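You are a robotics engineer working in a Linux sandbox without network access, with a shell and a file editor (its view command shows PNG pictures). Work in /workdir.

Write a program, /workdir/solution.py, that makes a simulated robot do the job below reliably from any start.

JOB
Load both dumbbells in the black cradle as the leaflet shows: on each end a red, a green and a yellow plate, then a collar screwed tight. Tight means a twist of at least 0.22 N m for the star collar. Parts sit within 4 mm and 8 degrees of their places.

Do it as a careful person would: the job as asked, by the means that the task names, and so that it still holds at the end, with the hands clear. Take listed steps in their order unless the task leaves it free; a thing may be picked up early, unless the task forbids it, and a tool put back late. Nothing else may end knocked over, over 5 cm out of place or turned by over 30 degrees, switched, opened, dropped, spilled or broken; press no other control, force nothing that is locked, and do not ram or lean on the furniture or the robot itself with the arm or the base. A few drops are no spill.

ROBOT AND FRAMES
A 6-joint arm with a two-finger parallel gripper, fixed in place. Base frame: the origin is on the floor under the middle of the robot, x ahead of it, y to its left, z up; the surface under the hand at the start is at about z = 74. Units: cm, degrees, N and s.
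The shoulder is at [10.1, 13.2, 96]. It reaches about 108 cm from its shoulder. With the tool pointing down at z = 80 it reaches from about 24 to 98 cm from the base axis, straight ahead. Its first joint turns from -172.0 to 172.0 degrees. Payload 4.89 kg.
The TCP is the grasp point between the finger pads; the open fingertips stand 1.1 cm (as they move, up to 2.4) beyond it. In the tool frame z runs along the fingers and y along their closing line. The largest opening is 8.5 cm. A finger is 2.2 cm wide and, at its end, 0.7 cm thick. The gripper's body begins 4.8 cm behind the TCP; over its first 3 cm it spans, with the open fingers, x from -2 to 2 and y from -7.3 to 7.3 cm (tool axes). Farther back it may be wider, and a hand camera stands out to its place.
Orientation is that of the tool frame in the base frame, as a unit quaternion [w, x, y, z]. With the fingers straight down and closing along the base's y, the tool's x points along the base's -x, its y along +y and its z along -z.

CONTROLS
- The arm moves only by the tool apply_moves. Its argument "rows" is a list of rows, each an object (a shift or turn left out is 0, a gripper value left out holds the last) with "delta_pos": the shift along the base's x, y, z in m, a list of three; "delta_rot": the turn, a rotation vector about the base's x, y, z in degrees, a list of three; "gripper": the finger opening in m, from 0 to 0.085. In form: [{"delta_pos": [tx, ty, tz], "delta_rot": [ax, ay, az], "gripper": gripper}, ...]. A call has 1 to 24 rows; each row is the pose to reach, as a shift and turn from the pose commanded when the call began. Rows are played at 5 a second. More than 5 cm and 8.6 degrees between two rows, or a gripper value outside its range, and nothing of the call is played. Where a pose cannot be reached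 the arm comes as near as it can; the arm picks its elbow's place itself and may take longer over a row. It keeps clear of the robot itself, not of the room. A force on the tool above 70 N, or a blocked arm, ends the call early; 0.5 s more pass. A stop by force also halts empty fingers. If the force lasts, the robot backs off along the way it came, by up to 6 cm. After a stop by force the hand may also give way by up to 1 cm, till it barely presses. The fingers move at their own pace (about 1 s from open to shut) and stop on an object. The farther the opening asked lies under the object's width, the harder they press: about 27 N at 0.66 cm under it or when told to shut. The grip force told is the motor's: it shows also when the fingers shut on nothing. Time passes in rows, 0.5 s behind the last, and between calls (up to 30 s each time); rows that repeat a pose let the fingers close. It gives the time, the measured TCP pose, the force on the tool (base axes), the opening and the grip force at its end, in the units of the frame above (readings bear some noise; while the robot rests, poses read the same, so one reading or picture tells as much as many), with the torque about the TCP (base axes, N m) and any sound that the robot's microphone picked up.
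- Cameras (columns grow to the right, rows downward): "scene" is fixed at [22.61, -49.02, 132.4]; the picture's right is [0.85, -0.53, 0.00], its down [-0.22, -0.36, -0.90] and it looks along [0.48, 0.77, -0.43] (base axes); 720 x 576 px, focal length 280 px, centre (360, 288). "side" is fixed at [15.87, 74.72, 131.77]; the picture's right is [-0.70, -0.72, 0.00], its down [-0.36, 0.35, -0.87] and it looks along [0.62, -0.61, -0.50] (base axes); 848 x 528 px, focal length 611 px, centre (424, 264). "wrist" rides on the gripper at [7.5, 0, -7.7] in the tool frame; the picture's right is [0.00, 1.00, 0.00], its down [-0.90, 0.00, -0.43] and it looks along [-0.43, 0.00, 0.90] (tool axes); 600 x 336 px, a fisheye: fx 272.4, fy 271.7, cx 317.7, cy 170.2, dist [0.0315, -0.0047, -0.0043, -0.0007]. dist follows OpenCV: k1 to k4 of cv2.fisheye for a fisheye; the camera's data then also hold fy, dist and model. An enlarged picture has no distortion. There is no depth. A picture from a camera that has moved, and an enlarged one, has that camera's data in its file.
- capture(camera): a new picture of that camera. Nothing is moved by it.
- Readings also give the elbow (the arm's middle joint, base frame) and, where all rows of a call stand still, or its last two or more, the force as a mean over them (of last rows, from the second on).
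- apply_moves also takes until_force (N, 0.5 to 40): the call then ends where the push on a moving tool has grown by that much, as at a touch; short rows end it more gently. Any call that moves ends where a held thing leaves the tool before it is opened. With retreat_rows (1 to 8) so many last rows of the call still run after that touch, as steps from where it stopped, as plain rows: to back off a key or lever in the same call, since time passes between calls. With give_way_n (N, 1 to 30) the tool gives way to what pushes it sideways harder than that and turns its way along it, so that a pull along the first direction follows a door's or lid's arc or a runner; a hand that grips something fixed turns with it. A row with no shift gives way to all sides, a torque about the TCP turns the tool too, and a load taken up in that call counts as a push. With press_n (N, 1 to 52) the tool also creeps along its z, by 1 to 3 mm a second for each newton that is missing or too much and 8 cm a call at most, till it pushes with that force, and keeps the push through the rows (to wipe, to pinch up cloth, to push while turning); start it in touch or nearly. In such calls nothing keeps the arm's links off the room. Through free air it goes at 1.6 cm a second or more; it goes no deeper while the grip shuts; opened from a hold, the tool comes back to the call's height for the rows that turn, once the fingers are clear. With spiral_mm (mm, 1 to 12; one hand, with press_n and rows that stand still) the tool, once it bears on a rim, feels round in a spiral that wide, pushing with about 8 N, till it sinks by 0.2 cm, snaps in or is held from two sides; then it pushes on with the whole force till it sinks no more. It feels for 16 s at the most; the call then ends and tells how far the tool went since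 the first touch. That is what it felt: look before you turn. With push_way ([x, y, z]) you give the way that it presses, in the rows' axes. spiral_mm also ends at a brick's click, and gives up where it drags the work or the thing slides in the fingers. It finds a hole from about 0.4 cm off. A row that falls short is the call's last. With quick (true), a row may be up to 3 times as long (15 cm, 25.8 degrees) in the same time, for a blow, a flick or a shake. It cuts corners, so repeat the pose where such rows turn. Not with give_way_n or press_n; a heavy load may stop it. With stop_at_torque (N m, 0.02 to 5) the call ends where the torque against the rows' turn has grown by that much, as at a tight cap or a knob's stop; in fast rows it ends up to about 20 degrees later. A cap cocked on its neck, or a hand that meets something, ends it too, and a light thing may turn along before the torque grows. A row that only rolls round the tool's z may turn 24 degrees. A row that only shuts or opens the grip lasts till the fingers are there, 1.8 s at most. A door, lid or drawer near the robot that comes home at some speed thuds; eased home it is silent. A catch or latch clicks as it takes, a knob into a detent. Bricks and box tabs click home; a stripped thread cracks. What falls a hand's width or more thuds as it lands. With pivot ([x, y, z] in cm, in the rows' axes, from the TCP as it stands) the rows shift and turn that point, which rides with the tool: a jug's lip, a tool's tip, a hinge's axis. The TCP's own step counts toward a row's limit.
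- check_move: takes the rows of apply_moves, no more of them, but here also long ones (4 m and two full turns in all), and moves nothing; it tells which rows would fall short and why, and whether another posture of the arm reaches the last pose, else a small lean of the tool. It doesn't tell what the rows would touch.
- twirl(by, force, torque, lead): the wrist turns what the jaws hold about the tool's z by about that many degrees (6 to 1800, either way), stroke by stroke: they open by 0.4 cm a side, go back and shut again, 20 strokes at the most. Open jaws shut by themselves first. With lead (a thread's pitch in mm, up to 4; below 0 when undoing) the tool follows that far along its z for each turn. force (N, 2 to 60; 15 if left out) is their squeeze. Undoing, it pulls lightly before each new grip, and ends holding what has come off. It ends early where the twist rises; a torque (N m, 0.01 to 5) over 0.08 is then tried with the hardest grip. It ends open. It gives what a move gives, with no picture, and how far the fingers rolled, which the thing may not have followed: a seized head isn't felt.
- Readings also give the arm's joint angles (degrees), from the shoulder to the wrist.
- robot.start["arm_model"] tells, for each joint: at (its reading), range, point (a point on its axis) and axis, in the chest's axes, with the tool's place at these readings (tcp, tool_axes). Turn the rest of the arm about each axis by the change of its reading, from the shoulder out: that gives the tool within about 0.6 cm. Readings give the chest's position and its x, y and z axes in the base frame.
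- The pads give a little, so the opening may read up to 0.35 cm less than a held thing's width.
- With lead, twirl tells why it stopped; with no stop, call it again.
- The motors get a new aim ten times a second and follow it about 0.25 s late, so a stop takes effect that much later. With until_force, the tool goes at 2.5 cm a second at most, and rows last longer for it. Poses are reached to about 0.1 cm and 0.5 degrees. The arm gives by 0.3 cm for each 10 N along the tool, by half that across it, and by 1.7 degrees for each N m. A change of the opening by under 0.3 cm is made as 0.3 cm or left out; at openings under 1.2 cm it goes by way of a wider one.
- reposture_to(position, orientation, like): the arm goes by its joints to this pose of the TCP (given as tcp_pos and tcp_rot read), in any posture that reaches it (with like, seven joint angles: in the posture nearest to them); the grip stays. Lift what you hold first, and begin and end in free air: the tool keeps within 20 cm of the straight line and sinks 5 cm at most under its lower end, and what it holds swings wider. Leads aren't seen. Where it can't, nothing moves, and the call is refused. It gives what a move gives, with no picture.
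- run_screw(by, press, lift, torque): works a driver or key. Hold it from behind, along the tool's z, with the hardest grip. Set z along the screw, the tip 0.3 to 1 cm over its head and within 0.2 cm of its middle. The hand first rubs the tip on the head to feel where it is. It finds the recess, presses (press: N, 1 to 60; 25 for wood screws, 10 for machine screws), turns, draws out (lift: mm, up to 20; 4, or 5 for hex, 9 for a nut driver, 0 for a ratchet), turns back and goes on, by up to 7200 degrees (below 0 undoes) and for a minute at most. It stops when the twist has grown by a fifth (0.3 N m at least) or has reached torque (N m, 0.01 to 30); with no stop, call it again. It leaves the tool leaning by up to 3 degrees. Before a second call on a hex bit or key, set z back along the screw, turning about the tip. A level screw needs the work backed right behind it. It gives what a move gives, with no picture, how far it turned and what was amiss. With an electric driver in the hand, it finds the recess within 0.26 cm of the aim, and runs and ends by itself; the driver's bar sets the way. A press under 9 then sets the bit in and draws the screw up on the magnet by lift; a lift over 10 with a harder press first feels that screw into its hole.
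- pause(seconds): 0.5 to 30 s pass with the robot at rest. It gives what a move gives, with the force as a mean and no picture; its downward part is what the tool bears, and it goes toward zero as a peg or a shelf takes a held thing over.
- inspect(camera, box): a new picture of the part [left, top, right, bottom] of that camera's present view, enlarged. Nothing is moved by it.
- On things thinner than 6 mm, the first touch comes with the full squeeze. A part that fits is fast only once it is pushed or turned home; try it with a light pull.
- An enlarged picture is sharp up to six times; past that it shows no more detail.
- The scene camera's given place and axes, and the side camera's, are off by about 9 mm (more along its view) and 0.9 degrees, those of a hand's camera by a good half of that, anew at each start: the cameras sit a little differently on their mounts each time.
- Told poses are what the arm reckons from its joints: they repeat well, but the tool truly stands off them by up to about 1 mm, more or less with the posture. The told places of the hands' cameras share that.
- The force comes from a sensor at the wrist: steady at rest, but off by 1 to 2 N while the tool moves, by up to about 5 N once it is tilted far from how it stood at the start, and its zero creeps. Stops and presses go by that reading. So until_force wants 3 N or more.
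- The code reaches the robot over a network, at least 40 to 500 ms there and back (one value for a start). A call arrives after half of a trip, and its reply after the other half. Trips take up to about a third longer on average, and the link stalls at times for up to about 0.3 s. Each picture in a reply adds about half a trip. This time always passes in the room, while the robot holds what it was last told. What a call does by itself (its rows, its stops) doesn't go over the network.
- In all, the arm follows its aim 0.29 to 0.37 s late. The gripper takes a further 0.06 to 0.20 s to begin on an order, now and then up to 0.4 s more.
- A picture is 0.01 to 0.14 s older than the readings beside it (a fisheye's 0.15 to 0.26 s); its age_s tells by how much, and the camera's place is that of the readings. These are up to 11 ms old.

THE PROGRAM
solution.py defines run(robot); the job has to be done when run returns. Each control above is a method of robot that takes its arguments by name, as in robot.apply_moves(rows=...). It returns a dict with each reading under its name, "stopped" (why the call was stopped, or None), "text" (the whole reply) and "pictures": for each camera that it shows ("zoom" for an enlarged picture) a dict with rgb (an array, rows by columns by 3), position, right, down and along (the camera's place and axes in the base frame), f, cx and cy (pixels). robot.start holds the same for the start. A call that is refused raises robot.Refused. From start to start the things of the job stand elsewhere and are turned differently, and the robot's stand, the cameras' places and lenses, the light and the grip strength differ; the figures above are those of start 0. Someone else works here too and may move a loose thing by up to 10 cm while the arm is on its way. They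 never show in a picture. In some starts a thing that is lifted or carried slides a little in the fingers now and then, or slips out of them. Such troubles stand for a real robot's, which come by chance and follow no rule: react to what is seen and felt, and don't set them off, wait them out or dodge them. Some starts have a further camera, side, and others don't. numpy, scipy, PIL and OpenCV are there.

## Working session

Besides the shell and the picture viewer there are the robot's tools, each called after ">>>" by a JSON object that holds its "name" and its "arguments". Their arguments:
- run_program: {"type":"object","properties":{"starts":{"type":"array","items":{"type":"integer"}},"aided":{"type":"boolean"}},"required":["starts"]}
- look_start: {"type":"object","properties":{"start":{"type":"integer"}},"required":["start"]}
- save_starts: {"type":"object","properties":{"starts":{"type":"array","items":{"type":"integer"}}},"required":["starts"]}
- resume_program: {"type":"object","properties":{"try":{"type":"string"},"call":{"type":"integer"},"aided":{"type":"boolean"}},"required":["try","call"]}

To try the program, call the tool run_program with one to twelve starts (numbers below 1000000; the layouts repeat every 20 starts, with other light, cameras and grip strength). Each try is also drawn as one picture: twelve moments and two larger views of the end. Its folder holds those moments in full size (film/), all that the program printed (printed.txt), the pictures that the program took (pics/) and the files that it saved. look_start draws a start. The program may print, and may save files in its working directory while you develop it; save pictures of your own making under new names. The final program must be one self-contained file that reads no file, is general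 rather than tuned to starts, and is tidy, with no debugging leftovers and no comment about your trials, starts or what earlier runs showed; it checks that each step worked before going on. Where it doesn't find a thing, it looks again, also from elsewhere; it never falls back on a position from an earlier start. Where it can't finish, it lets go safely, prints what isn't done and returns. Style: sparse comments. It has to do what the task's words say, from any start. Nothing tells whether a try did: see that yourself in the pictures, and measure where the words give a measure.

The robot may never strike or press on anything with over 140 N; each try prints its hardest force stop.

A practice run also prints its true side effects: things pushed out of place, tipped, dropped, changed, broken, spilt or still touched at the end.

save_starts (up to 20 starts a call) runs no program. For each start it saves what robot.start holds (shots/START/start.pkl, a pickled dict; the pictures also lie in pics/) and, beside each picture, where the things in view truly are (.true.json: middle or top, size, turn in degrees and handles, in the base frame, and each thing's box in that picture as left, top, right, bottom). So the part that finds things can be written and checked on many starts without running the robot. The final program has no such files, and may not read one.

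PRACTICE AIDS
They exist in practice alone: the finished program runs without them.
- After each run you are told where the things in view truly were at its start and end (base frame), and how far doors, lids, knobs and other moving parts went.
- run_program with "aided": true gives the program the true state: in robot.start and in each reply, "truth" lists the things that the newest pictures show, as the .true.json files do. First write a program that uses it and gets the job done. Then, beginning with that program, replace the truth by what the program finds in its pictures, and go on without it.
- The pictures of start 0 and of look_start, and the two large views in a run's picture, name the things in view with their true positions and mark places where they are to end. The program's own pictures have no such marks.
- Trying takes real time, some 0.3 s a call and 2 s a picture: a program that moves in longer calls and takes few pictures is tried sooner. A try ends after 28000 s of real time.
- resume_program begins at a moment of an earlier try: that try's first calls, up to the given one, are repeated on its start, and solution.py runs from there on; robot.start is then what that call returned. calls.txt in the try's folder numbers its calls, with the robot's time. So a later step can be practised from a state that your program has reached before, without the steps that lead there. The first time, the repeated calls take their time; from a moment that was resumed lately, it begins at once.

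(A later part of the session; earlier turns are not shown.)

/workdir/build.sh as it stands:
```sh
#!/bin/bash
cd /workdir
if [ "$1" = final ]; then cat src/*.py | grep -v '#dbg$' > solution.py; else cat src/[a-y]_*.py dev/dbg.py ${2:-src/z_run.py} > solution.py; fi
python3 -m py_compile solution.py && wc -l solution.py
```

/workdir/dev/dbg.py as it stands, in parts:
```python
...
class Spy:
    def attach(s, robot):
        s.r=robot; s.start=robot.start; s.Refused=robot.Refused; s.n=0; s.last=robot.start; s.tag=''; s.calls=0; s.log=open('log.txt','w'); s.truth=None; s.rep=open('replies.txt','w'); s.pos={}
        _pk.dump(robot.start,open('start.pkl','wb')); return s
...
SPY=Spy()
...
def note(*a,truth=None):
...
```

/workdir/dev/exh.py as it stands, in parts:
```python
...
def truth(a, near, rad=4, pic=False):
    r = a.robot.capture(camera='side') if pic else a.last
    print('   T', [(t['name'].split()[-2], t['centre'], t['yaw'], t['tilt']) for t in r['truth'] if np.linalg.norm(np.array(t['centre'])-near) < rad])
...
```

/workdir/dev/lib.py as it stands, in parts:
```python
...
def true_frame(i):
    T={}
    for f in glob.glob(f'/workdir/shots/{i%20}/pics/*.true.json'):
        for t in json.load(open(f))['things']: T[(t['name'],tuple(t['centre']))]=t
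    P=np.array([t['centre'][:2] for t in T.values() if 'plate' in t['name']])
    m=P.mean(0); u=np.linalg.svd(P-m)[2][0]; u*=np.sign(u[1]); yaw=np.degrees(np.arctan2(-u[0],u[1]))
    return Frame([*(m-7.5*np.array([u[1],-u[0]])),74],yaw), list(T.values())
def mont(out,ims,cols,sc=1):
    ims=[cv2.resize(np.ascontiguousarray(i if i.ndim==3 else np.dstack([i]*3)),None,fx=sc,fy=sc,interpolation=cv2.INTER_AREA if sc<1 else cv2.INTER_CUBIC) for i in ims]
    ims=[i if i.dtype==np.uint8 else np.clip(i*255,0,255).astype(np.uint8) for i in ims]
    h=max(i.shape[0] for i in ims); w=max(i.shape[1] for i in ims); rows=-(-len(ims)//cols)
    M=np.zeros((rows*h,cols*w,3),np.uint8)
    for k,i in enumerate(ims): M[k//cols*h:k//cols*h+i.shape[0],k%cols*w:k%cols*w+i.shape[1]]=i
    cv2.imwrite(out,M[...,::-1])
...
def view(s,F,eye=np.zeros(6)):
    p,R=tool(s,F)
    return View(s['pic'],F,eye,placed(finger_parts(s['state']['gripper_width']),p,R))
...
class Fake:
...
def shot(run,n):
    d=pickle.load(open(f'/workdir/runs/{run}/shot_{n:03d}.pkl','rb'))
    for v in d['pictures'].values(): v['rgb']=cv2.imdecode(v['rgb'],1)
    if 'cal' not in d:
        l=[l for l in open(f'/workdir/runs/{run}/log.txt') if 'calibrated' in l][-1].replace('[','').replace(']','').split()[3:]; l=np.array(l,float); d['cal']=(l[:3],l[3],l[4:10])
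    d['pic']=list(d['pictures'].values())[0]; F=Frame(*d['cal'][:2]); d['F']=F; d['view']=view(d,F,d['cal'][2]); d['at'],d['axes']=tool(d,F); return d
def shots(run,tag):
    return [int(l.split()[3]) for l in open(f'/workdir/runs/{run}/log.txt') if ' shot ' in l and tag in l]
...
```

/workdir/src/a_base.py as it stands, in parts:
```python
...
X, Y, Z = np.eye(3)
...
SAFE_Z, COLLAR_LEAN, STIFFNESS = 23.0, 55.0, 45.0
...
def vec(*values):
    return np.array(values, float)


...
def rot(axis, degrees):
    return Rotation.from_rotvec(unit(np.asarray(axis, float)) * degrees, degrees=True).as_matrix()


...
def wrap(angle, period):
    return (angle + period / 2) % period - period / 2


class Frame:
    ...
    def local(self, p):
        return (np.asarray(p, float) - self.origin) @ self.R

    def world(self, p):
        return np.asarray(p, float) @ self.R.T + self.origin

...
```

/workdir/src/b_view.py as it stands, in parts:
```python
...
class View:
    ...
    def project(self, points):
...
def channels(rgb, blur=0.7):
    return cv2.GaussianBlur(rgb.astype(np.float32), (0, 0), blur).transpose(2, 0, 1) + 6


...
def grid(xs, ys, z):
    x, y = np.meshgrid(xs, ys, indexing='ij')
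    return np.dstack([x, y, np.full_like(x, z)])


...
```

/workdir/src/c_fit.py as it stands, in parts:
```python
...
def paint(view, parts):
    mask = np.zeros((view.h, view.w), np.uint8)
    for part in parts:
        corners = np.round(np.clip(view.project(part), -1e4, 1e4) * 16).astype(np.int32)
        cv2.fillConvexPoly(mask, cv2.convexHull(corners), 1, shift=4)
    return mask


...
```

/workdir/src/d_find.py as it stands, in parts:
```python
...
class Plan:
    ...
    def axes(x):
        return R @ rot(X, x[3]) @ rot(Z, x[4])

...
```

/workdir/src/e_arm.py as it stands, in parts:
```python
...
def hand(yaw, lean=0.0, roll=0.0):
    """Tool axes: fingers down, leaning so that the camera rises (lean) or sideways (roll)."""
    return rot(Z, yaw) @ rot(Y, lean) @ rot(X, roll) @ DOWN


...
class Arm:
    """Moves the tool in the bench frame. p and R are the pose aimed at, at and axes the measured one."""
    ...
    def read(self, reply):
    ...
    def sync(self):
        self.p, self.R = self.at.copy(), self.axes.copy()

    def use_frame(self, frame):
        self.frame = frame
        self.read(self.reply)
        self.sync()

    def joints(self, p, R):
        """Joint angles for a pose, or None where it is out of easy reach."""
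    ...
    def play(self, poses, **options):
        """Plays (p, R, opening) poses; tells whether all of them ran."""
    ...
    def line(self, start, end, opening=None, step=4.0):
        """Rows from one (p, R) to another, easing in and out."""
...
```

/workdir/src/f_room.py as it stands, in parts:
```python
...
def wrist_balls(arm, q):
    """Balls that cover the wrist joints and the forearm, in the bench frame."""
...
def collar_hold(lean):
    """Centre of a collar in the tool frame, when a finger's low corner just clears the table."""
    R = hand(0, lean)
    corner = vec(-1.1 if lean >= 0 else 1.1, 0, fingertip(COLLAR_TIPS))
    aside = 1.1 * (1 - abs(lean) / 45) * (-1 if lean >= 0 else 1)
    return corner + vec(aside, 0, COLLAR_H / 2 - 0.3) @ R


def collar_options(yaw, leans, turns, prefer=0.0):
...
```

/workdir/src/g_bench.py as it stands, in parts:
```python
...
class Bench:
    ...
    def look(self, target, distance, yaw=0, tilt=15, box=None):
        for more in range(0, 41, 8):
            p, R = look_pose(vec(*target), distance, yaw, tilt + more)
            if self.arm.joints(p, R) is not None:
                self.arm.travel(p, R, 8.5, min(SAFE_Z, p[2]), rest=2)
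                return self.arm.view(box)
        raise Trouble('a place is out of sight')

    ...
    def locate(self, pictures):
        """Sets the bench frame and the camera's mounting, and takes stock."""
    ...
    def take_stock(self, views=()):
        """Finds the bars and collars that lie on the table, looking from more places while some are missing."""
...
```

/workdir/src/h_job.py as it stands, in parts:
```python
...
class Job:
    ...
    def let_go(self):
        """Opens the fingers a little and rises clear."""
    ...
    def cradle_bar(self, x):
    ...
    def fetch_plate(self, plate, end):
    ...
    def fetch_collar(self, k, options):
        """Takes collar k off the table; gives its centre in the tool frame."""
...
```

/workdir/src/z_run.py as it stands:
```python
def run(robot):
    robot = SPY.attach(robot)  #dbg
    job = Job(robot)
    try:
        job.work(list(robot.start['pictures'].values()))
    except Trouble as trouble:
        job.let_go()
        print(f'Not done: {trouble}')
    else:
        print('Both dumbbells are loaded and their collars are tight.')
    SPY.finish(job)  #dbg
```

>>> {"name": "resume_program", "arguments": {"try": "015_start6", "call": 532}}

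```text
start 6: the program ran to its end; ended at 1060 s after 1 calls; force stops 0; side effects: db collar is still touched; picture: runs/016_start6/film.png
truly, at the start (base frame, cm): dumbbell bar middle [70.0, 31.8, 76.1], turned 176.0 degrees; large red plate middle [91.5, 39.1, 80.3], turned 0.0 degrees; medium green plate middle [91.5, 43.5, 79.6], turned 0.0 degrees; small yellow plate middle [91.5, 34.7, 78.6], turned 0.0 degrees; large red plate middle [91.5, 21.5, 80.3], turned 0.0 degrees; medium green plate middle [91.5, 30.3, 79.6], turned 0.0 degrees; small yellow plate middle [91.5, 25.9, 78.6], turned 0.0 degrees; dumbbell bar middle [70.4, -23.9, 76.1], turned 92.0 degrees; large red plate middle [91.5, -26.3, 80.3], turned 0.0 degrees; medium green plate middle [91.5, -21.9, 79.6], turned 0.0 degrees; small yellow plate middle [91.5, -17.5, 78.6], turned 0.0 degrees; large red plate middle [91.5, -30.7, 80.3], turned 0.0 degrees; medium green plate middle [91.5, -35.1, 79.6], turned 0.0 degrees; small yellow plate middle [91.5, -39.5, 78.6], turned 0.0 degrees; star collar middle [97.4, -9.9, 74.9], turned 130.0 degrees; star collar middle [95.7, 13.4, 74.9], turned 56.0 degrees
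truly, at the end (base frame, cm): dumbbell bar middle [77.0, 1.9, 84.5], turned 0.0 degrees; large red plate middle [77.0, 9.4, 84.4], turned 0.0 degrees; medium green plate middle [77.0, 10.8, 84.4], turned 180.0 degrees; small yellow plate middle [77.0, 12.0, 84.4], turned 180.0 degrees; large red plate middle [91.0, 9.3, 84.4], turned 180.0 degrees; medium green plate middle [91.0, 10.6, 84.4], turned 7.0 degrees; small yellow plate middle [91.0, 11.8, 84.4], turned 180.0 degrees; dumbbell bar middle [91.0, 1.8, 84.5], turned 0.0 degrees; large red plate middle [91.0, -5.7, 84.4], turned 0.0 degrees; medium green plate middle [91.0, -7.1, 84.4], turned -1.0 degrees; small yellow plate middle [91.0, -8.3, 84.4], turned -180.0 degrees; large red plate middle [77.0, -5.6, 84.4], turned 0.0 degrees; medium green plate middle [77.0, -6.9, 84.4], turned 0.0 degrees; small yellow plate middle [77.0, -8.1, 84.4], turned 180.0 degrees; star collar middle [68.0, 14.1, 74.9], turned 139.0 degrees; star collar middle [67.0, -7.0, 74.9], turned 90.0 degrees
clock: 1057.6
tcp_pos: [78.28, 24.58, 96.99]
tcp_rot: [0.325, 0.63, -0.626, 0.324]
wrist_force: [1.3, -1.9, -1.9]
ft_torque: [0.04, 0.07, -0.15]
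gripper_width: 5.79
grip_force: 42.1
joint angles: [22.4, 57.4, 0.0, 37.3, 66.5, 139.0, -54.9]
elbow: [38.79, 14.33, 118.89]
joints allow a turn about the tool's z of: [230.0, -120.0]
chest position: [0.01, -0.01, 96.0]
chest axes: [[1.0, 0.0, -0.0001], [0.0, 1.0, 0.0], [0.0001, 0.0, 1.0]]
clock: 1059.4
tcp_pos: [79.03, 24.12, 96.95]
tcp_rot: [-0.332, -0.574, 0.706, -0.25]
wrist_force: [1.1, -1.4, -1.5]
ft_torque: [0.09, 0.08, -0.1]
gripper_width: 5.79
grip_force: 41.8
joint angles: [19.6, 72.1, 0.0, 4.5, 44.0, 129.0, -46.8]
elbow: [43.91, 14.3, 109.09]
out of reach, approached as far as the arm can: row 4 (row 4: joint 3 at its end (1 is at the shoulder); short by 0.7 cm and 8.0 degrees)
joints allow a turn about the tool's z of: [220.0, -120.0]
chest position: [0.0, -0.01, 96.0]
chest axes: [[1.0, 0.0, 0.0], [0.0, 1.0, 0.0], [0.0, 0.0, 1.0]]
dict_keys(['stopped', 'text', 'clock', 'tcp_pos', 'tcp_rot', 'wrist_force', 'ft_torque', 'gripper_width', 'grip_force', 'joint angles', 'elbow', 'out of reach, approached as far as the arm can', "joints allow a turn about the tool's z of", 'chest position', 'chest axes', 'pictures'])
```

```bash
cd /workdir && cat > dev/t18.py <<'E'
exec(open('/workdir/dev/lib.py').read())
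ims=[]
for run,k in(('015_start0',1),('015_start16',2)):
    s=shot(run,shots(run,'collar_in_hand')[k]); v=s['view']
    hold=collar_hold(55); c=s['at']+s['axes']@hold
    n=s['axes']@(Z@hand(0,55)); a=s['axes'][:,1]; b=np.cross(n,a)
    sp=np.arange(-3.5,3.5,0.0125)
    g=grid(sp,sp,0.9)@np.array([b,a,n])+c
    im=v.read(v.rgb,g).copy()
    for t in range(-3,4):
        cv2.line(im,(int((t+3.5)*80),0),(int((t+3.5)*80),12),(255,0,255)); cv2.line(im,(0,int((t+3.5)*80)),(12,int((t+3.5)*80)),(255,0,255))
    ims.append(im); print(v.w,v.h,v.f,(v.place-c)@np.array([b,a,n]).T)
mont('/workdir/pics/m.png',ims,2)
E
python3 dev/t18.py
```

```text
600 600 [618.1 618.1] [-3.38  0.15 13.74]
600 600 [618.1 618.1] [-3.19  0.07 12.77]
```

View /workdir/pics/m.png

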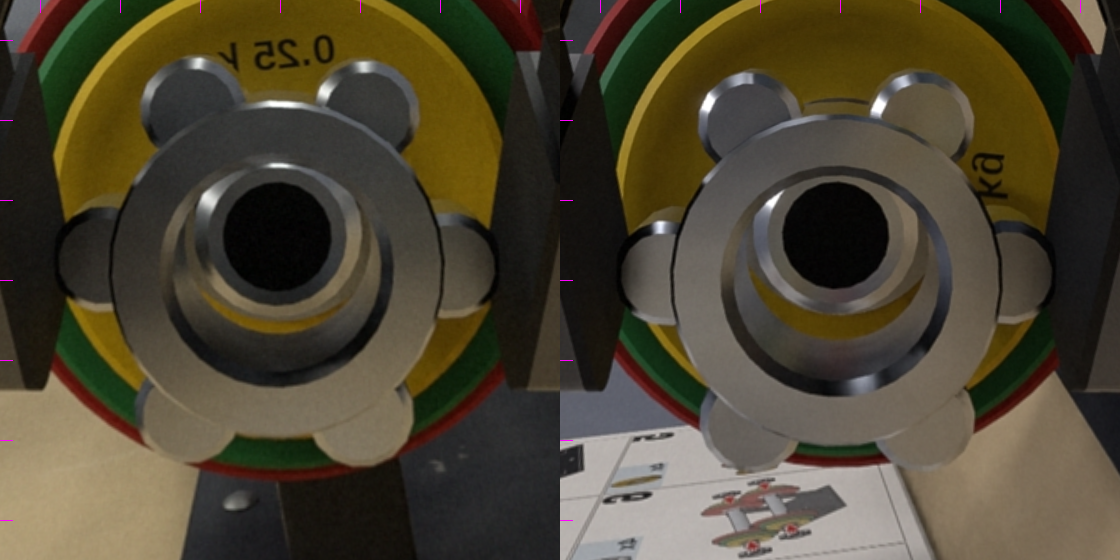

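```bash
cd /workdir && cat > dev/ex10.py <<'E'
def run(robot):
    robot=SPY.attach(robot)
    job=Job(robot); arm,bench=job.arm,job.bench
    bench.locate(list(robot.start['pictures'].values()))
    rng=np.random.default_rng(int(arm.frame.origin[0]*1000)%9999)
    def drop(name,h,step):
        for cam in('wrist','scene'):
            robot.capture(camera=cam)
            T=[(np.linalg.norm(arm.frame.local(t['centre'])-arm.at),k) for k,t in enumerate(SPY.truth) if name in t['name']]
            if T and min(T)[0]<7: break
        else: T=None
        p0=arm.p.copy(); n=int(h/step+0.5); w=arm.opening+0.8
        poses=[(p0+Z*step*(k+1),arm.R,None if k<n-1 else w) for k in range(n+2)]
        arm.play(poses); arm.sync(); arm.read(robot.pause(seconds=2))
        if T:
            t=SPY.truth[min(T)[1]]; note('DROP',t['name'],float(h),p0,'->',arm.frame.local(t['centre']),t['yaw'],t['tilt'])
        arm.go(vec(*arm.p[:2],max(arm.p[2],SAFE_Z)))
    go=arm.go
    class Got(Exception): pass
    take=job.take
    def take2(*a):
        take(*a); raise Got()
    job.take=take2
    for plate,p in list(bench.racked):
        bench.racked=[(plate,p)]+[r for r in bench.racked if r[1] is not p]; bench.stale=False
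        keep=bench.racked; bench.racked=[keep[0]]
        try: job.fetch_plate(plate,(7,int(np.sign(p[1]))))
        except Got: drop('plate',rng.uniform(3,10),3)
        except Trouble as t: note('T',t); job.let_go()
        bench.racked=keep
    for r in range(3):
        for k in range(len(bench.lying_collars)):
            try:
                if k<len(bench.lying_collars) and bench.lying_collars[k][0]<2: job.fetch_collar(k,lambda yaw: collar_options(yaw,[55],range(30,360,60)))
            except Got: drop('collar',rng.uniform(3,16),2)
            except Trouble as t: note('T',t); job.let_go()
        bench.take_stock()
    for r in range(3):
        try: job.cradle_bar(7)
        except Got: drop('bar',rng.uniform(3,12),3); bench.lying_bars=bench.lying_bars[::-1]
        except Trouble as t: note('T',t); job.let_go()
    bench.look((0,0,0),60)
E
./build.sh dbg dev/ex10.py
```

```text
1447 solution.py
```

>>> {"name": "run_program", "arguments": {"starts": [4,16,7,3], "aided": true}}

```text
start 4: the program ran to its end; ended at 568 s after 328 calls; force stops 0; side effects: none; picture: runs/017_start4/film.png
truly, at the start (base frame, cm): dumbbell bar middle [63.3, 30.7, 76.1], turned 173.0 degrees; large red plate middle [86.5, 44.1, 80.3], turned 0.0 degrees; medium green plate middle [86.5, 48.5, 79.6], turned 0.0 degrees; small yellow plate middle [86.5, 39.7, 78.6], turned 0.0 degrees; large red plate middle [86.5, 26.5, 80.3], turned 0.0 degrees; medium green plate middle [86.5, 35.3, 79.6], turned 0.0 degrees; small yellow plate middle [86.5, 30.9, 78.6], turned 0.0 degrees; dumbbell bar middle [64.7, -20.4, 76.1], turned 87.0 degrees; large red plate middle [86.5, -21.3, 80.3], turned 0.0 degrees; medium green plate middle [86.5,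 -16.9, 79.6], turned 0.0 degrees; small yellow plate middle [86.5, -12.5, 78.6], turned 0.0 degrees; large red plate middle [86.5, -25.7, 80.3], turned 0.0 degrees; medium green plate middle [86.5, -30.1, 79.6], turned 0.0 degrees; small yellow plate middle [86.5, -34.5, 78.6], turned 0.0 degrees; star collar middle [62.1, 1.2, 74.9], turned 178.0 degrees; star collar middle [74.4, 24.9, 74.9], turned 175.0 degrees
truly, at the end (base frame, cm): dumbbell bar middle [63.3, 30.7, 76.1], turned -7.0 degrees; large red plate middle [86.6, 44.0, 80.3], turned 174.0 degrees; medium green plate middle [86.6, 48.5, 79.6], turned 91.0 degrees; small yellow plate middle [86.5, 39.7, 78.6], turned 0.0 degrees; large red plate middle [86.4, 26.5, 80.3], turned -90.0 degrees; medium green plate middle [86.4, 35.4, 79.7], turned 0.0 degrees; small yellow plate middle [86.5, 30.9, 78.6], turned 0.0 degrees; dumbbell bar middle [60.7, -19.8, 76.1], turned -7.0 degrees; large red plate middle [86.6, -19.1, 81.8], turned -90.0 degrees; medium green plate middle [86.5, -16.7, 79.6], turned -90.0 degrees; small yellow plate middle [86.5, -12.5, 78.6], turned 0.0 degrees; large red plate middle [86.5, -25.7, 80.3], turned 179.0 degrees; medium green plate middle [86.5, -29.9, 79.6], turned -90.0 degrees; small yellow plate middle [85.8, -32.8, 80.2], turned -72.0 degrees; star collar middle [60.1, 1.8, 74.9], turned 155.0 degrees; star collar middle [74.4, 24.9, 74.9], turned 175.0 degrees

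start 16: the program ran to its end; ended at 618 s after 349 calls; force stops 0; side effects: db green on the floor; picture: runs/017_start16/film.png
truly, at the start (base frame, cm): dumbbell bar middle [57.4, 13.9, 76.1], turned -168.0 degrees; large red plate middle [81.5, 24.1, 80.3], turned 0.0 degrees; medium green plate middle [81.5, 28.5, 79.6], turned 0.0 degrees; small yellow plate middle [81.5, 19.7, 78.6], turned 0.0 degrees; large red plate middle [81.5, 6.5, 80.3], turned 0.0 degrees; medium green plate middle [81.5, 15.3, 79.6], turned 0.0 degrees; small yellow plate middle [81.5, 10.9, 78.6], turned 0.0 degrees; dumbbell bar middle [56.7, -42.5, 76.1], turned 85.0 degrees; large red plate middle [81.5, -41.3, 80.3], turned 0.0 degrees; medium green plate middle [81.5, -36.9, 79.6], turned 0.0 degrees; small yellow plate middle [81.5, -32.5, 78.6], turned 0.0 degrees; large red plate middle [81.5, -45.7, 80.3], turned 0.0 degrees; medium green plate middle [81.5, -50.1, 79.6], turned 0.0 degrees; small yellow plate middle [81.5, -54.5, 78.6], turned 0.0 degrees; star collar middle [68.1, -31.4, 74.9], turned 34.0 degrees; star collar middle [84.5, -0.8, 74.9], turned 72.0 degrees
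truly, at the end (base frame, cm): dumbbell bar middle [57.0, 13.8, 76.1], turned -151.0 degrees; large red plate middle [60.2, 30.9, 74.7], turned 111.0 degrees; medium green plate middle [81.1, 53.4, 0.6], turned 93.0 degrees; small yellow plate middle [81.3, 19.7, 78.6], turned 0.0 degrees; large red plate middle [81.6, 6.5, 80.3], turned 90.0 degrees; medium green plate middle [81.5, 15.3, 79.6], turned -90.0 degrees; small yellow plate middle [81.5, 10.9, 78.6], turned 0.0 degrees; dumbbell bar middle [56.6, -42.5, 76.1], turned 170.0 degrees; large red plate middle [81.4, -41.3, 80.5], turned -90.0 degrees; medium green plate middle [81.7, -36.9, 79.6], turned 29.0 degrees; small yellow plate middle [81.5, -32.5, 78.6], turned -89.0 degrees; large red plate middle [81.4, -45.7, 80.3], turned 18.0 degrees; medium green plate middle [81.6, -52.6, 80.8], turned 90.0 degrees; small yellow plate middle [81.5, -54.7, 78.6], turned 89.0 degrees; star collar middle [72.5, -34.6, 74.9], turned 88.0 degrees; star collar middle [84.5, -0.8, 74.9], turned 72.0 degrees

start 7: the program ran to its end; ended at 491 s after 288 calls; force stops 0; side effects: none; picture: runs/017_start7/film.png
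truly, at the start (base frame, cm): dumbbell bar middle [65.6, 14.2, 76.1], turned 159.0 degrees; large red plate middle [86.5, 29.1, 80.3], turned 0.0 degrees; medium green plate middle [86.5, 33.5, 79.6], turned 0.0 degrees; small yellow plate middle [86.5, 24.7, 78.6], turned 0.0 degrees; large red plate middle [86.5, 11.5, 80.3], turned 0.0 degrees; medium green plate middle [86.5, 20.3, 79.6], turned 0.0 degrees; small yellow plate middle [86.5, 15.9, 78.6], turned 0.0 degrees; dumbbell bar middle [65.2, -35.7, 76.1], turned 88.0 degrees; large red plate middle [86.5, -36.3, 80.3], turned 0.0 degrees; medium green plate middle [86.5, -31.9, 79.6], turned 0.0 degrees; small yellow plate middle [86.5, -27.5, 78.6], turned 0.0 degrees; large red plate middle [86.5, -40.7, 80.3], turned 0.0 degrees; medium green plate middle [86.5, -45.1, 79.6], turned 0.0 degrees; small yellow plate middle [86.5, -49.5, 78.6], turned 0.0 degrees; star collar middle [59.4, -12.2, 74.9], turned -30.0 degrees; star collar middle [84.3, 4.9, 74.9], turned 163.0 degrees
truly, at the end (base frame, cm): dumbbell bar middle [65.4, 14.2, 76.1], turned 158.0 degrees; large red plate middle [86.5, 29.1, 80.3], turned -90.0 degrees; medium green plate middle [86.5, 33.5, 79.7], turned 0.0 degrees; small yellow plate middle [86.5, 24.7, 78.6], turned 0.0 degrees; large red plate middle [86.3, 11.5, 80.4], turned -180.0 degrees; medium green plate middle [86.5, 20.3, 79.6], turned -90.0 degrees; small yellow plate middle [86.5, 15.9, 78.6], turned 0.0 degrees; dumbbell bar middle [64.9, -35.7, 76.1], turned -19.0 degrees; large red plate middle [86.4, -36.2, 80.3], turned -90.0 degrees; medium green plate middle [86.6, -31.9, 79.6], turned 177.0 degrees; small yellow plate middle [85.9, -27.5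, 78.6], turned 0.0 degrees; large red plate middle [86.3, -40.6, 80.4], turned -180.0 degrees; medium green plate middle [86.5, -45.1, 79.6], turned 0.0 degrees; small yellow plate middle [86.6, -49.4, 78.6], turned 177.0 degrees; star collar middle [64.0, -11.3, 74.9], turned -27.0 degrees; star collar middle [84.3, 4.9, 74.9], turned 163.0 degrees

start 3: the program ran to its end; ended at 609 s after 311 calls; force stops 0; side effects: none; picture: runs/017_start3/film.png
truly, at the start (base frame, cm): dumbbell bar middle [57.7, 27.5, 76.1], turned -177.0 degrees; large red plate middle [76.5, 34.1, 80.3], turned 0.0 degrees; medium green plate middle [76.5, 38.5, 79.6], turned 0.0 degrees; small yellow plate middle [76.5, 29.7, 78.6], turned 0.0 degrees; large red plate middle [76.5, 16.5, 80.3], turned 0.0 degrees; medium green plate middle [76.5, 25.3, 79.6], turned 0.0 degrees; small yellow plate middle [76.5, 20.9, 78.6], turned 0.0 degrees; dumbbell bar middle [55.4, -34.8, 76.1], turned 113.0 degrees; large red plate middle [76.5, -31.3, 80.3], turned 0.0 degrees; medium green plate middle [76.5, -26.9, 79.6], turned 0.0 degrees; small yellow plate middle [76.5, -22.5, 78.6], turned 0.0 degrees; large red plate middle [76.5, -35.7, 80.3], turned 0.0 degrees; medium green plate middle [76.5, -40.1, 79.6], turned 0.0 degrees; small yellow plate middle [76.5, -44.5, 78.6], turned 0.0 degrees; star collar middle [76.0, -14.8, 74.9], turned -154.0 degrees; star collar middle [65.7, 31.3, 74.9], turned 15.0 degrees
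truly, at the end (base frame, cm): dumbbell bar middle [57.5, 27.6, 76.1], turned -145.0 degrees; large red plate middle [76.5, 34.1, 80.3], turned -90.0 degrees; medium green plate middle [76.5, 38.5, 79.6], turned 0.0 degrees; small yellow plate middle [76.5, 29.7, 78.6], turned 0.0 degrees; large red plate middle [76.5, 16.5, 80.3], turned -90.0 degrees; medium green plate middle [76.4, 25.3, 79.7], turned 0.0 degrees; small yellow plate middle [76.5, 20.9, 78.6], turned 0.0 degrees; dumbbell bar middle [55.1, -34.8, 76.1], turned 21.0 degrees; large red plate middle [76.5, -31.3, 80.5], turned -89.0 degrees; medium green plate middle [76.5, -26.9, 79.6], turned 5.0 degrees; small yellow plate middle [76.9, -22.5, 78.6], turned -180.0 degrees; large red plate middle [76.5, -35.7, 80.3], turned -165.0 degrees; medium green plate middle [76.5, -40.1, 79.6], turned -146.0 degrees; small yellow plate middle [75.9, -44.5, 78.6], turned 0.0 degrees; star collar middle [76.0, -14.8, 74.9], turned -154.0 degrees; star collar middle [65.7, 31.3, 74.9], turned 15.0 degrees
```

```bash
cd /workdir; python3 - <<'E'
import re,glob,numpy as np
for f in sorted(glob.glob('runs/017_*/log.txt')):
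    n=ok=0
    for l in open(f):
        if 'DROP' in l:
            a,b=[np.array(x.split(),float) for x in re.findall(r'\[(.*?)\]',l)]; w=l.split(); tilt=float(w[-1])
            name=' '.join(w[3:5]); h=re.search(r'(\d+\.\d+) \[',l).group(1)
            if 'plate' in l:
                n+=1
                if abs(a[1]-b[1])<0.4 and tilt>86 and tilt<94: ok+=1; continue
            print('  ',name,'h',h,'shift',(b-a)[:2].round(1),'at',b.round(1),'tilt',tilt)
        elif ' T ' in l and 'again' not in l: print('     ',l.strip()[:80])
    print(f,ok,n)
E
cat > dev/t19.py <<'E'
exec(open('/workdir/dev/lib.py').read())
ims=[]
for run in('017_start4','017_start16'):
    for n in shots(run,'take_stock')[-4:]:
        s=shot(run,n)
        if abs(s['at'][1])>20: ims.append(s['view'].rgb)
mont('/workdir/pics/m.png',ims[:4],2)
E
python3 dev/t19.py
```

```text
   medium green h 8.27 shift [ 0.3 -2.3] at [  7.6 -39.4   6.9] tilt 122.0
      98  158.4 T something is in the way of the fingers
   medium green h 8.67 shift [-0.2 25. ] at [  7.   66.5 -73.4] tilt 180.0
      166  265.9 T something is in the way of the fingers
   star collar h 3.15 shift [ 6.8 -2.4] at [  0.5 -21.6   0.9] tilt 180.0
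      202  332.9 T something is in the way of the fingers
   star collar h 5.89 shift [-1.3  0.1] at [ -1.5 -21.6   0.9] tilt 180.0
      280  486.0 T no room to take the collar
      298  519.5 T no room to take the collar
   dumbbell bar h 3.52 shift [-0. -0.] at [-17.   26.8   2.1] tilt 90.0
   dumbbell bar h 7.48 shift [ 0. -0.] at [-17.4 -29.5   2.1] tilt 90.0
   dumbbell bar h 7.17 shift [0.1 0. ] at [-17.   26.8   2.1] tilt 90.0
runs/017_start16/log.txt 8 10
      139  248.8 T something is in the way of the fingers
      155  275.2 T something is in the way of the fingers
      174  312.6 T no room to take the collar
      230  432.3 T no room to take the collar
      256  488.5 T no room to take the collar
      260  495.4 T no room to take the collar
   dumbbell bar h 4.99 shift [ 0.1 -0. ] at [-13.6 -31.8   2.1] tilt 90.0
   dumbbell bar h 11.80 shift [0.  0.1] at [-11.4  30.6   2.1] tilt 90.0
   dumbbell bar h 4.66 shift [0. 0.] at [-13.8 -31.8   2.1] tilt 90.0
runs/017_start3/log.txt 9 9
   large red h 8.10 shift [0.3 2.2] at [  7.6 -26.1   7.7] tilt 67.0
      66  105.6 T something is in the way of the fingers
      88  140.1 T something is in the way of the fingers
   small yellow h 9.24 shift [-0.4  1.7] at [  6.8 -39.7   6.1] tilt 62.0
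      167  262.7 T something is in the way of the fingers
      173  271.0 T the plate is not where it was
      178  278.1 T no room to take the collar
      182  285.7 T no room to take the collar
   star collar h 7.22 shift [-1.5  0.4] at [-19.   -4.9   0.8] tilt 0.0
      223  362.4 T no room to take the collar
      227  370.2 T no room to take the collar
      231  378.5 T no room to take the collar
   star collar h 13.69 shift [0.4 0.6] at [-19.   -5.1   0.8] tilt 0.0
      256  427.1 T no room to take the collar
      260  434.7 T no room to take the collar
      264  442.9 T no room to take the collar
   star collar h 6.82 shift [0.5 0.8] at [-18.9  -5.1   0.8] tilt 0.0
   dumbbell bar h 9.77 shift [-0.1 -0. ] at [-14.5 -27.3   2. ] tilt 90.0
   dumbbell bar h 3.42 shift [ 0.1 -0.1] at [-15.7  23.8   2. ] tilt 90.0
   dumbbell bar h 8.23 shift [-3.8  0.5] at [-18.3 -26.7   2. ] tilt 90.0
runs/017_start4/log.txt 6 8
      147  227.8 T something is in the way of the fingers
      161  247.8 T something is in the way of the fingers
   star collar h 7.13 shift [5.  0.2] at [-15.   -3.4   0.8] tilt 0.0
      201  324.5 T no room to take the collar
      213  345.5 T the collar is not where it was
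      225  371.0 T no room to take the collar
      237  391.9 T the collar is not where it was
   dumbbell bar h 5.94 shift [-0.2 -0.1] at [-14.  -27.7   2. ] tilt 90.0
   dumbbell bar h 9.53 shift [-0.1 -0.2] at [-13.6  22.1   2. ] tilt 90.0
   dumbbell bar h 11.31 shift [-0.1 -0.3] at [-14.1 -27.8   2. ] tilt 90.0
runs/017_start7/log.txt 10 10
```

```bash
cd /workdir && grep -v shot runs/017_start3/log.txt | grep -B3 "in the way" | cut -c1-170; sed -n '/^13[5-9] /p;/^15[1-5] /p' runs/017_start3/replies.txt | cut -c1-260; grep -v shot runs/017_start7/log.txt | grep -B1 "in the way" | cut -c1-170;  sed -n '/^14[4-7] /p' runs/017_start7/replies.txt | cut -c1-260
```

```text
 113  208.9 DROP medium green plate 6.83 [7.32 28.22 10.33] -> [7.51 28.32 5.71] 0.00 90
 114  210.3 plate plan [7.50 23.75 4.55] 0.50 (0.00 [0.00 -0.21 0.00])
 117  213.3 racked [7.50 23.75 4.55] [7.45 23.82 4.55] [-0.17 0.00 0.34] 0.65
 139  248.8 T something is in the way of the fingers
 142  254.8 plate plan [7.50 32.75 4.55] 0.50 (0.00 [0.00 -0.21 0.00])
 145  258.3 racked [7.50 32.75 4.55] [7.39 32.62 4.55] [0.12 -0.00 0.06] 0.47
 155  275.2 T something is in the way of the fingers
135 apply_moves {'rows': 3} t 242.5 p [76.13, 20.85, 84.31] F [-0.6, -0.6, 4.3] [-0.52, -0.53, 4.05] T [0.03, 0.05, 0.02] w 2.96 | None | None
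136 apply_moves {'rows': 7, 'until_force': 9} t 244.1 p [76.14, 20.84, 84.29] F [0.0, -0.7, 0.7] None T [0.13, 0.02, 0.07] w 2.96 | stopped in row 4: the force on the tool changed by as much as was asked; the commanded pose now lies on the row's line, as far a
137 apply_moves {'rows': 3} t 245.6 p [76.12, 20.85, 84.31] F [-1.4, -0.8, 3.9] [-0.99, -0.63, 3.71] T [0.06, 0.0, 0.01] w 2.96 | None | None
138 apply_moves {'rows': 7, 'until_force': 9} t 247.2 p [76.13, 20.83, 84.29] F [0.7, -0.5, 1.2] None T [0.1, 0.09, 0.08] w 2.96 | stopped in row 4: the force on the tool changed by as much as was asked; the commanded pose now lies on the row's line, as far al
139 apply_moves {'rows': 3} t 248.8 p [76.13, 20.85, 84.31] F [0.5, -0.8, 4.1] [0.05, -0.48, 3.6] T [0.05, 0.1, 0.1] w 2.96 | None | None
151 apply_moves {'rows': 3} t 268.9 p [76.11, 29.58, 84.2] F [-0.9, -1.7, 2.9] [-0.8, -1.78, 2.96] T [0.31, -0.05, 0.1] w 2.96 | None | None
152 apply_moves {'rows': 7, 'until_force': 9} t 270.5 p [76.12, 29.6, 84.19] F [-0.9, -2.0, 0.5] None T [0.25, -0.01, 0.11] w 2.96 | stopped in row 4: the force on the tool changed by as much as was asked; the commanded pose now lies on the row's line, as far 
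153 apply_moves {'rows': 3} t 272.1 p [76.09, 29.62, 84.18] F [-1.0, -2.3, 2.9] [-0.96, -2.23, 3.01] T [0.35, 0.0, 0.13] w 2.96 | None | None
154 apply_moves {'rows': 7, 'until_force': 9} t 273.7 p [76.13, 29.59, 84.17] F [-0.9, -1.4, 0.7] None T [0.2, -0.01, 0.09] w 2.96 | stopped in row 4: the force on the tool changed by as much as was asked; the commanded pose now lies on the row's line, as far 
155 apply_moves {'rows': 3} t 275.2 p [76.14, 29.56, 84.22] F [-2.0, -1.8, 5.2] [-1.78, -2.04, 5.14] T [0.34, -0.04, 0.13] w 2.96 | None | None
 127  200.2 racked [7.50 23.75 4.55] [7.40 23.86 4.55] [-0.34 0.00 0.69] 0.65
 147  227.8 T something is in the way of the fingers
--
 153  236.3 racked [7.50 32.75 4.55] [7.39 32.68 4.55] [-0.24 0.00 0.25] 0.44
 161  247.8 T something is in the way of the fingers
144 apply_moves {'rows': 7, 'until_force': 9} t 223.8 p [86.03, 16.06, 84.4] F [-0.7, 0.6, 1.2] None T [-0.1, -0.01, -0.05] w 2.96 | stopped in row 4: the force on the tool changed by as much as was asked; the commanded pose now lies on the row's line, as far 
145 apply_moves {'rows': 3} t 225.1 p [86.04, 16.05, 84.43] F [-0.6, 1.6, 5.1] [-0.34, 1.58, 4.94] T [-0.33, 0.07, -0.06] w 2.96 | None | None
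146 apply_moves {'rows': 7, 'until_force': 9} t 226.5 p [86.05, 16.06, 84.41] F [0.0, 1.0, 1.2] None T [-0.12, -0.02, -0.02] w 2.96 | stopped in row 4: the force on the tool changed by as much as was asked; the commanded pose now lies on the row's line, as far
147 apply_moves {'rows': 3} t 227.8 p [86.01, 16.08, 84.42] F [-1.4, 1.3, 5.5] [-1.03, 1.29, 5.25] T [-0.31, 0.05, -0.08] w 3.0 | None | None
```

View /workdir/pics/m.png

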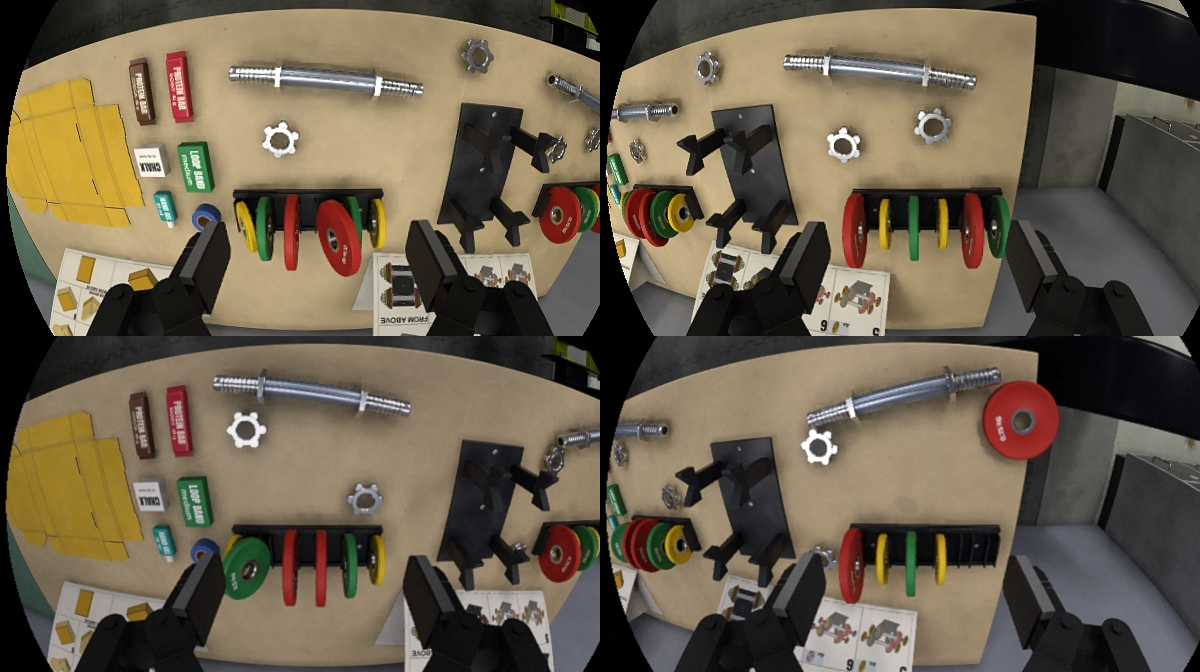

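```bash
cd /workdir && cat > dev/n1.py <<'E'
def search(score, start, spread, rounds=10, count=400):
    """Random search that narrows in on the best of score(candidates); gives it and its score."""
    random, mean, cover = np.random.default_rng(0), np.array(start, float), np.diag(np.square(spread, dtype=float))
    for _ in range(rounds):
        tried = np.r_[[mean], random.multivariate_normal(mean, cover, count)]
        scores = score(tried)
        best = tried[np.argsort(-scores)[:count // 20]]
        mean, cover = best.mean(0), 0.25 * cover + np.cov(best.T)
    return tried[scores.argmax()], float(scores.max())


def collar_marks():
    """Short strokes along the rings and knobs of a collar's upper face."""
    def arc(radius, z, angles):
        ends = np.radians(np.array(angles)[:, None] + (-1, 1))
        return np.dstack([radius * np.cos(ends), radius * np.sin(ends), z + 0 * ends])

    knob = arc(0.62, 0.5, range(-80, 81, 20)) + 2.22 * X
    rings = [arc(2.06, 0.88, range(0, 360, 12)), arc(1.38, 0.85, range(0, 360, 10))]
    return np.concatenate(rings + [knob @ rot(Z, 60 * k).T for k in range(6)])


def edge_match(view, blur, FL=0.25):
    """A function that tells how well sets of strokes lie along edges of any sign and colour."""
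    image = np.sqrt(channels(view.rgb, blur))
    gy, gx = np.gradient(image * blur, axis=(1, 2))
    tensor = np.dstack([(gx * gx - gy * gy).sum(0), 2 * (gx * gy).sum(0), (gx * gx + gy * gy).sum(0)])
    field = tensor[..., :2] / (tensor[..., 2:] + FL ** 2) * (1 - paint(view, view.fingers))[..., None]

    def match(strokes):
        du, dv = np.diff(view.project(strokes), axis=2)[:, :, 0].transpose(2, 0, 1)
        a, b = view.read(field.astype(np.float32), strokes.mean(2)).transpose(2, 0, 1)
        return ((a * (dv * dv - du * du) - 2 * b * du * dv) / (du * du + dv * dv + 1e-12)).mean(1)

    return match


def fit_collar2(view, p, R=np.eye(3), spread=(0.5, 0.5, 0.001, 0.01, 0.01, 20), FL=0.25, BL=(0.16,0.06)):
    marks, x, spread = collar_marks(), np.zeros(6), np.array(spread)
    scale = np.linalg.norm(view.project(p + 0.1 * view.axes[0]) - view.project(p)) * 10

    def posed(tried):
        turns = Rotation.from_euler('zyx', tried[:, :2:-1], degrees=True).as_matrix()
        return (np.einsum('nij,mkj->nmki', turns, marks) + tried[:, None, None, :3]) @ R.T + p

    for blur, share in zip(BL,(1,0.25)):
        match = edge_match(view, max(0.8, blur * scale), FL)
        x, found = search(lambda tried: match(posed(tried)), x, spread * share, 6, 400)
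    return p + R @ x[:3], x, found
E
cat > dev/t20.py <<'E'
exec(open('/workdir/dev/lib.py').read()); exec(open('/workdir/dev/n1.py').read())
rng=np.random.default_rng(1)
data=[]
for run in sorted(glob.glob('/workdir/runs/01[57]_*')):
    run=os.path.basename(run); last=None
    for n in shots(run,'fetch_collar'):
        s=shot(run,n)
        if 'take_stock' in s['tag']: continue
        v=s['view']
        T=[(np.linalg.norm(s['F'].local(t['centre'])-s['at']),k) for k,t in enumerate(s['truth']) if 'collar' in t['name'] and abs(t['centre'][2]-74.9)<.2]
        if not T: continue
        t=s['truth'][min(T)[1]]; c=s['F'].local(t['centre'])
        if s['at'][2]<10 and min(T)[0]>6.5: continue
        data.append((run,n,v,c,t['yaw']*(1 if t['tilt']<90 else -1),s['at'][2]))
        if sum(d[0]==run for d in data)>7: break
pickle.dump([(a,b,c,d,e) for a,b,_,c,d,e in data],open('/workdir/dev/coll.pkl','wb'))
print(len(data))
for FL in(0.12,0.25,0.5):
    E=[];t0=time.time()
    for run,n,v,c,yaw,h in data:
        p0=vec(*(c[:2]+rng.normal(0,.3,2)),0.9)
        p,x,f=fit_collar2(v,p0,FL=FL)
        _,_,f0=fit_collar2(v,p0+(5.5,0,0) if c[0]<0 else p0+(0,-5.5,0),FL=FL)
        E.append([*(p-c)[:2],wrap(x[5]-yaw,60),f,f0,h])
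    E=np.array(E)
    for m in(E[:,5]>10,E[:,5]<10):
        print(FL,m.sum(),'rms',np.sqrt((E[m,:3]**2).mean(0)),'max',abs(E[m,:3]).max(0),'found',np.percentile(E[m,3],[0,10,50]),'false',np.percentile(E[m,4],[50,90,100]),(time.time()-t0)/len(data)/2)
E
python3 dev/t20.py
```

```text
68
0.12 56 rms [0.41 0.29 4.03] max [ 2.17  1.88 23.27] found [0.11 0.56 0.71] false [0.15 0.25 0.33] 0.28987954995211435
0.12 12 rms [0.07 0.11 1.45] max [0.13 0.22 3.16] found [0.56 0.68 0.84] false [0.14 0.16 0.16] 0.2898833734147689
0.25 56 rms [0.44 0.24 5.09] max [ 2.23  1.6  29.04] found [0.09 0.5  0.66] false [0.12 0.2  0.28] 0.3080836096230675
0.25 12 rms [0.06 0.1  1.37] max [0.13 0.15 3.1 ] found [0.49 0.64 0.83] false [0.1  0.13 0.13] 0.30808690891546364
0.5 56 rms [0.42 0.1  2.94] max [ 2.17  0.19 18.29] found [0.06 0.39 0.59] false [0.1  0.14 0.75] 0.29033584980403676
0.5 12 rms [0.06 0.1  1.43] max [0.14 0.14 3.58] found [0.37 0.54 0.78] false [0.09 0.11 0.11] 0.29033927005880017
```

```bash
cd /workdir && python3 - <<'E'
s=open('dev/t20.py').read()
s=s[:s.index('for FL in')]+'''
ims=[];E=[]
for run,n,v,c,yaw,h in data:
    p0=vec(*(c[:2]+rng.normal(0,.3,2)),0.9)
    p,x,f=fit_collar2(v,p0,FL=0.2)
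    e=[*(p-c)[:2],wrap(x[5]-yaw,60),f]
    if f<0.5 or abs(np.array(e[:2])).max()>0.2 or abs(e[2])>4:
        print(run,n,c,np.array(e)); u=v.project(c).astype(int); im=cv2.copyMakeBorder(v.rgb,300,300,300,300,cv2.BORDER_CONSTANT); half=70
        ims.append(cv2.resize(im[u[1]+300-half:u[1]+300+half,u[0]+300-half:u[0]+300+half],(200,200)))
    else: E.append(e)
print(np.sqrt((np.array(E)**2).mean(0)))
mont('/workdir/pics/m.png',ims,5)
'''
open('dev/t21.py','w').write(s)
E
python3 dev/t21.py
```

```text
68
015_start4 51 [-4.61 17.96  0.82] [ 0.05 -0.2  -1.21  0.81]
015_start4 61 [-16.9   -5.74   0.82] [ 0.05 -0.21 -1.55  0.83]
015_start6 16 [-17.11  -8.95   0.88] [2.17 0.13 5.33 0.17]
017_start16 39 [  0.53 -21.55   0.87] [-0.1  -0.05  5.83  0.67]
017_start3 32 [  7.11 -11.78   0.91] [-0.21 -0.11  0.84  0.5 ]
017_start3 37 [-3.19 34.32  0.91] [ -2.24  -0.09 -20.95   0.1 ]
017_start3 45 [-3.19 34.32  0.91] [-0.78 -1.89 22.76  0.15]
017_start3 58 [  7.11 -11.78   0.91] [-0.22  0.01 -0.01  0.5 ]
[0.09 0.1  1.39 0.72]
```

View /workdir/pics/m.png

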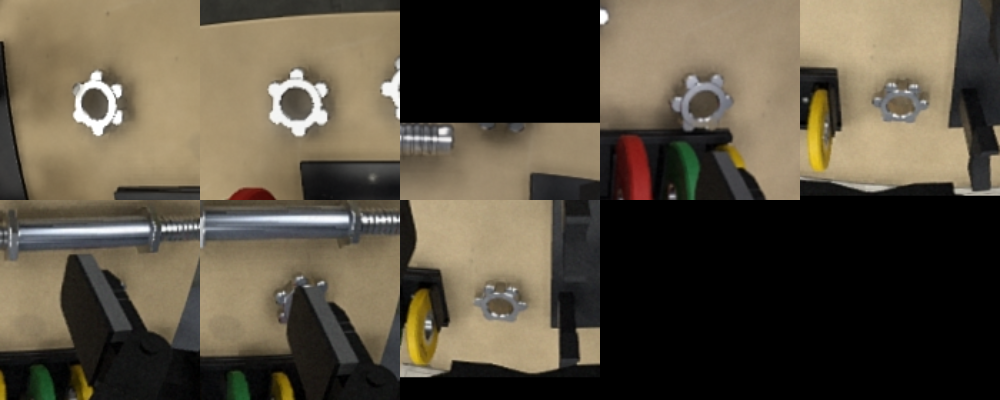

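```bash
cd /workdir && cat > dev/t22.py <<'E'
exec(open('/workdir/dev/lib.py').read()); exec(open('/workdir/dev/n1.py').read())
rng=np.random.default_rng(1)
for run in('015_start0','015_start4','015_start16'):
    for n in shots(run,'collar_in_hand'):
        s=shot(run,n); v=s['view']; hold=collar_hold(55)
        up=Z@hand(0,55); R=s['axes']@np.array([Y,np.cross(up,Y),up]).T
        T=[(s['F'].local(t['centre'])-s['at'])@s['axes'] for t in s['truth'] if 'collar' in t['name'] and np.linalg.norm(s['F'].local(t['centre'])-s['at'])<3]
        out=[]
        for k in range(2):
            h=hold+k*rng.normal(0,.3,3)*(1,0,1)
            p,x,f=fit_collar2(v,s['at']+s['axes']@h,R,(0.1,0.5,0.3,6,0.01,6),FL=0.2,BL=(0.14,0.05))
            out+=[(p-s['at'])@s['axes'],x[[3,5]].round(0),round(f,2)]
        print(*out,'T',*T)
for i in(9,17,16,3):
    arm=Arm(Fake(i)); F=true_frame(i)[0]; arm.use_frame(F)
    print(i,F.origin,arm.kinematics.low,arm.kinematics.high)
    for y in(-35,-20,0,20,35):
        out=[]
        for yaw,roll in((90,-90),(-90,90)):
            for head in(0,-30,30):
                R=rot(Z,head)@hand(yaw,0,roll); p=vec(-26,y,0.7)
                if R[0,2]<0: R=rot(Z,head)@hand(yaw,0,-roll)
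                q=arm.joints(p,R)
                if q is not None: w=wrist_balls(arm,q); w=F.world(w[:,:3]); out.append(f'{yaw}/{head}: q3={q[2]:.0f} q4={q[3]:.0f} q5={q[4]:.0f} w1={w[14].round(0)}')
        print('  y',y,' | '.join(out[:3]),len(out))
E
python3 dev/t22.py
```

```text
[-0.58  0.08  1.41] [-4. -6.] 0.63 [-0.86  0.01  2.08] [27. -5.] 0.58 T
[-0.76 -0.12  1.19] [ 1. -0.] 0.65 [-1.08 -0.04  1.67] [3. 2.] 0.64 T [-0.79 -0.05  1.33]
[-1.46 -0.16  1.53] [-14.  -2.] 0.48 [-0.78 -0.16  1.34] [ 2. -2.] 0.59 T
[-1.17 -0.11  1.93] [ 5. -2.] 0.64 [-1.19 -0.1   1.95] [ 5. -2.] 0.64 T [-0.76 -0.03  1.49]
[-0.87 -0.07  1.49] [ 6. -3.] 0.69 [-1.22  0.01  2.11] [19.  0.] 0.61 T
[-0.85 -0.11  1.48] [ 4. -2.] 0.66 [-0.92 -0.03  1.44] [ 7. -3.] 0.62 T [-0.69 -0.01  1.51]
[-1.17 -0.    1.86] [3. 1.] 0.65 [-1.18 -0.    1.86] [2. 1.] 0.64 T
[-1.05 -0.02  1.7 ] [1. 0.] 0.66 [-1.07 -0.02  1.72] [2. 0.] 0.66 T [-0.67 -0.03  1.42]
[-0.85 -0.06  1.38] [ 1. -2.] 0.65 [-0.94 -0.1   1.52] [ 1. -1.] 0.61 T
[-1.1  -0.    1.88] [ 7. -0.] 0.63 [-0.92 -0.06  1.6 ] [ 1. -2.] 0.6 T
[-2.17 -0.03  2.16] [-14.  -1.] 0.48 [-0.75 -0.13  1.35] [-1. -2.] 0.6 T [-0.79 -0.    1.57]
[-0.5  -0.05  0.92] [-2.  0.] 0.68 [-0.48 -0.05  0.91] [-2. -0.] 0.68 T [-0.77  0.02  1.45]
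9 [84.  7. 74.] [-167.  -92.    5.  -63. -167. -172.] [167. 109. 161. 270. 167. 172.]
  y -35 -90/30: q3=104 q4=68 q5=8 w1=[ 23. -46.  85.] 1
  y -20  0
  y 0  0
  y 20 90/-30: q3=91 q4=261 q5=156 w1=[46. 27. 65.] | -90/-30: q3=91 q4=261 q5=156 w1=[46. 27. 65.] 2
  y 35 90/0: q3=90 q4=260 q5=131 w1=[44. 31. 65.] | -90/0: q3=90 q4=260 q5=131 w1=[44. 31. 65.] 2
17 [69.  2. 74.] [-167.  -92.    5.  -63. -167. -172.] [167. 109. 161. 270. 167. 172.]
  y -35 -90/30: q3=109 q4=72 q5=27 w1=[  7. -46.  85.] 1
  y -20 -90/30: q3=132 q4=91 q5=25 w1=[  7. -31.  85.] 1
  y 0  0
  y 20  0
  y 35  0
16 [ 74. -13.  74.] [-167.  -92.    5.  -63. -167. -172.] [167. 109. 161. 270. 167. 172.]
  y -35 90/0: q3=89 q4=259 q5=5 w1=[  9. -49.  65.] | -90/0: q3=89 q4=259 q5=5 w1=[  9. -49.  65.] | -90/30: q3=79 q4=51 q5=23 w1=[ 12. -62.  85.] 3
  y -20 -90/30: q3=106 q4=69 q5=21 w1=[ 12. -48.  85.] 1
  y 0 -90/30: q3=134 q4=93 q5=14 w1=[ 13. -29.  85.] 1
  y 20  0
  y 35  0
3 [69. -3. 74.] [-167.  -92.    5.  -63. -167. -172.] [167. 109. 161. 270. 167. 172.]
  y -35 -90/30: q3=101 q4=66 q5=27 w1=[  7. -51.  85.] 1
  y -20 -90/30: q3=125 q4=84 q5=26 w1=[  7. -36.  85.] 1
  y 0  0
  y 20  0
  y 35  0
```

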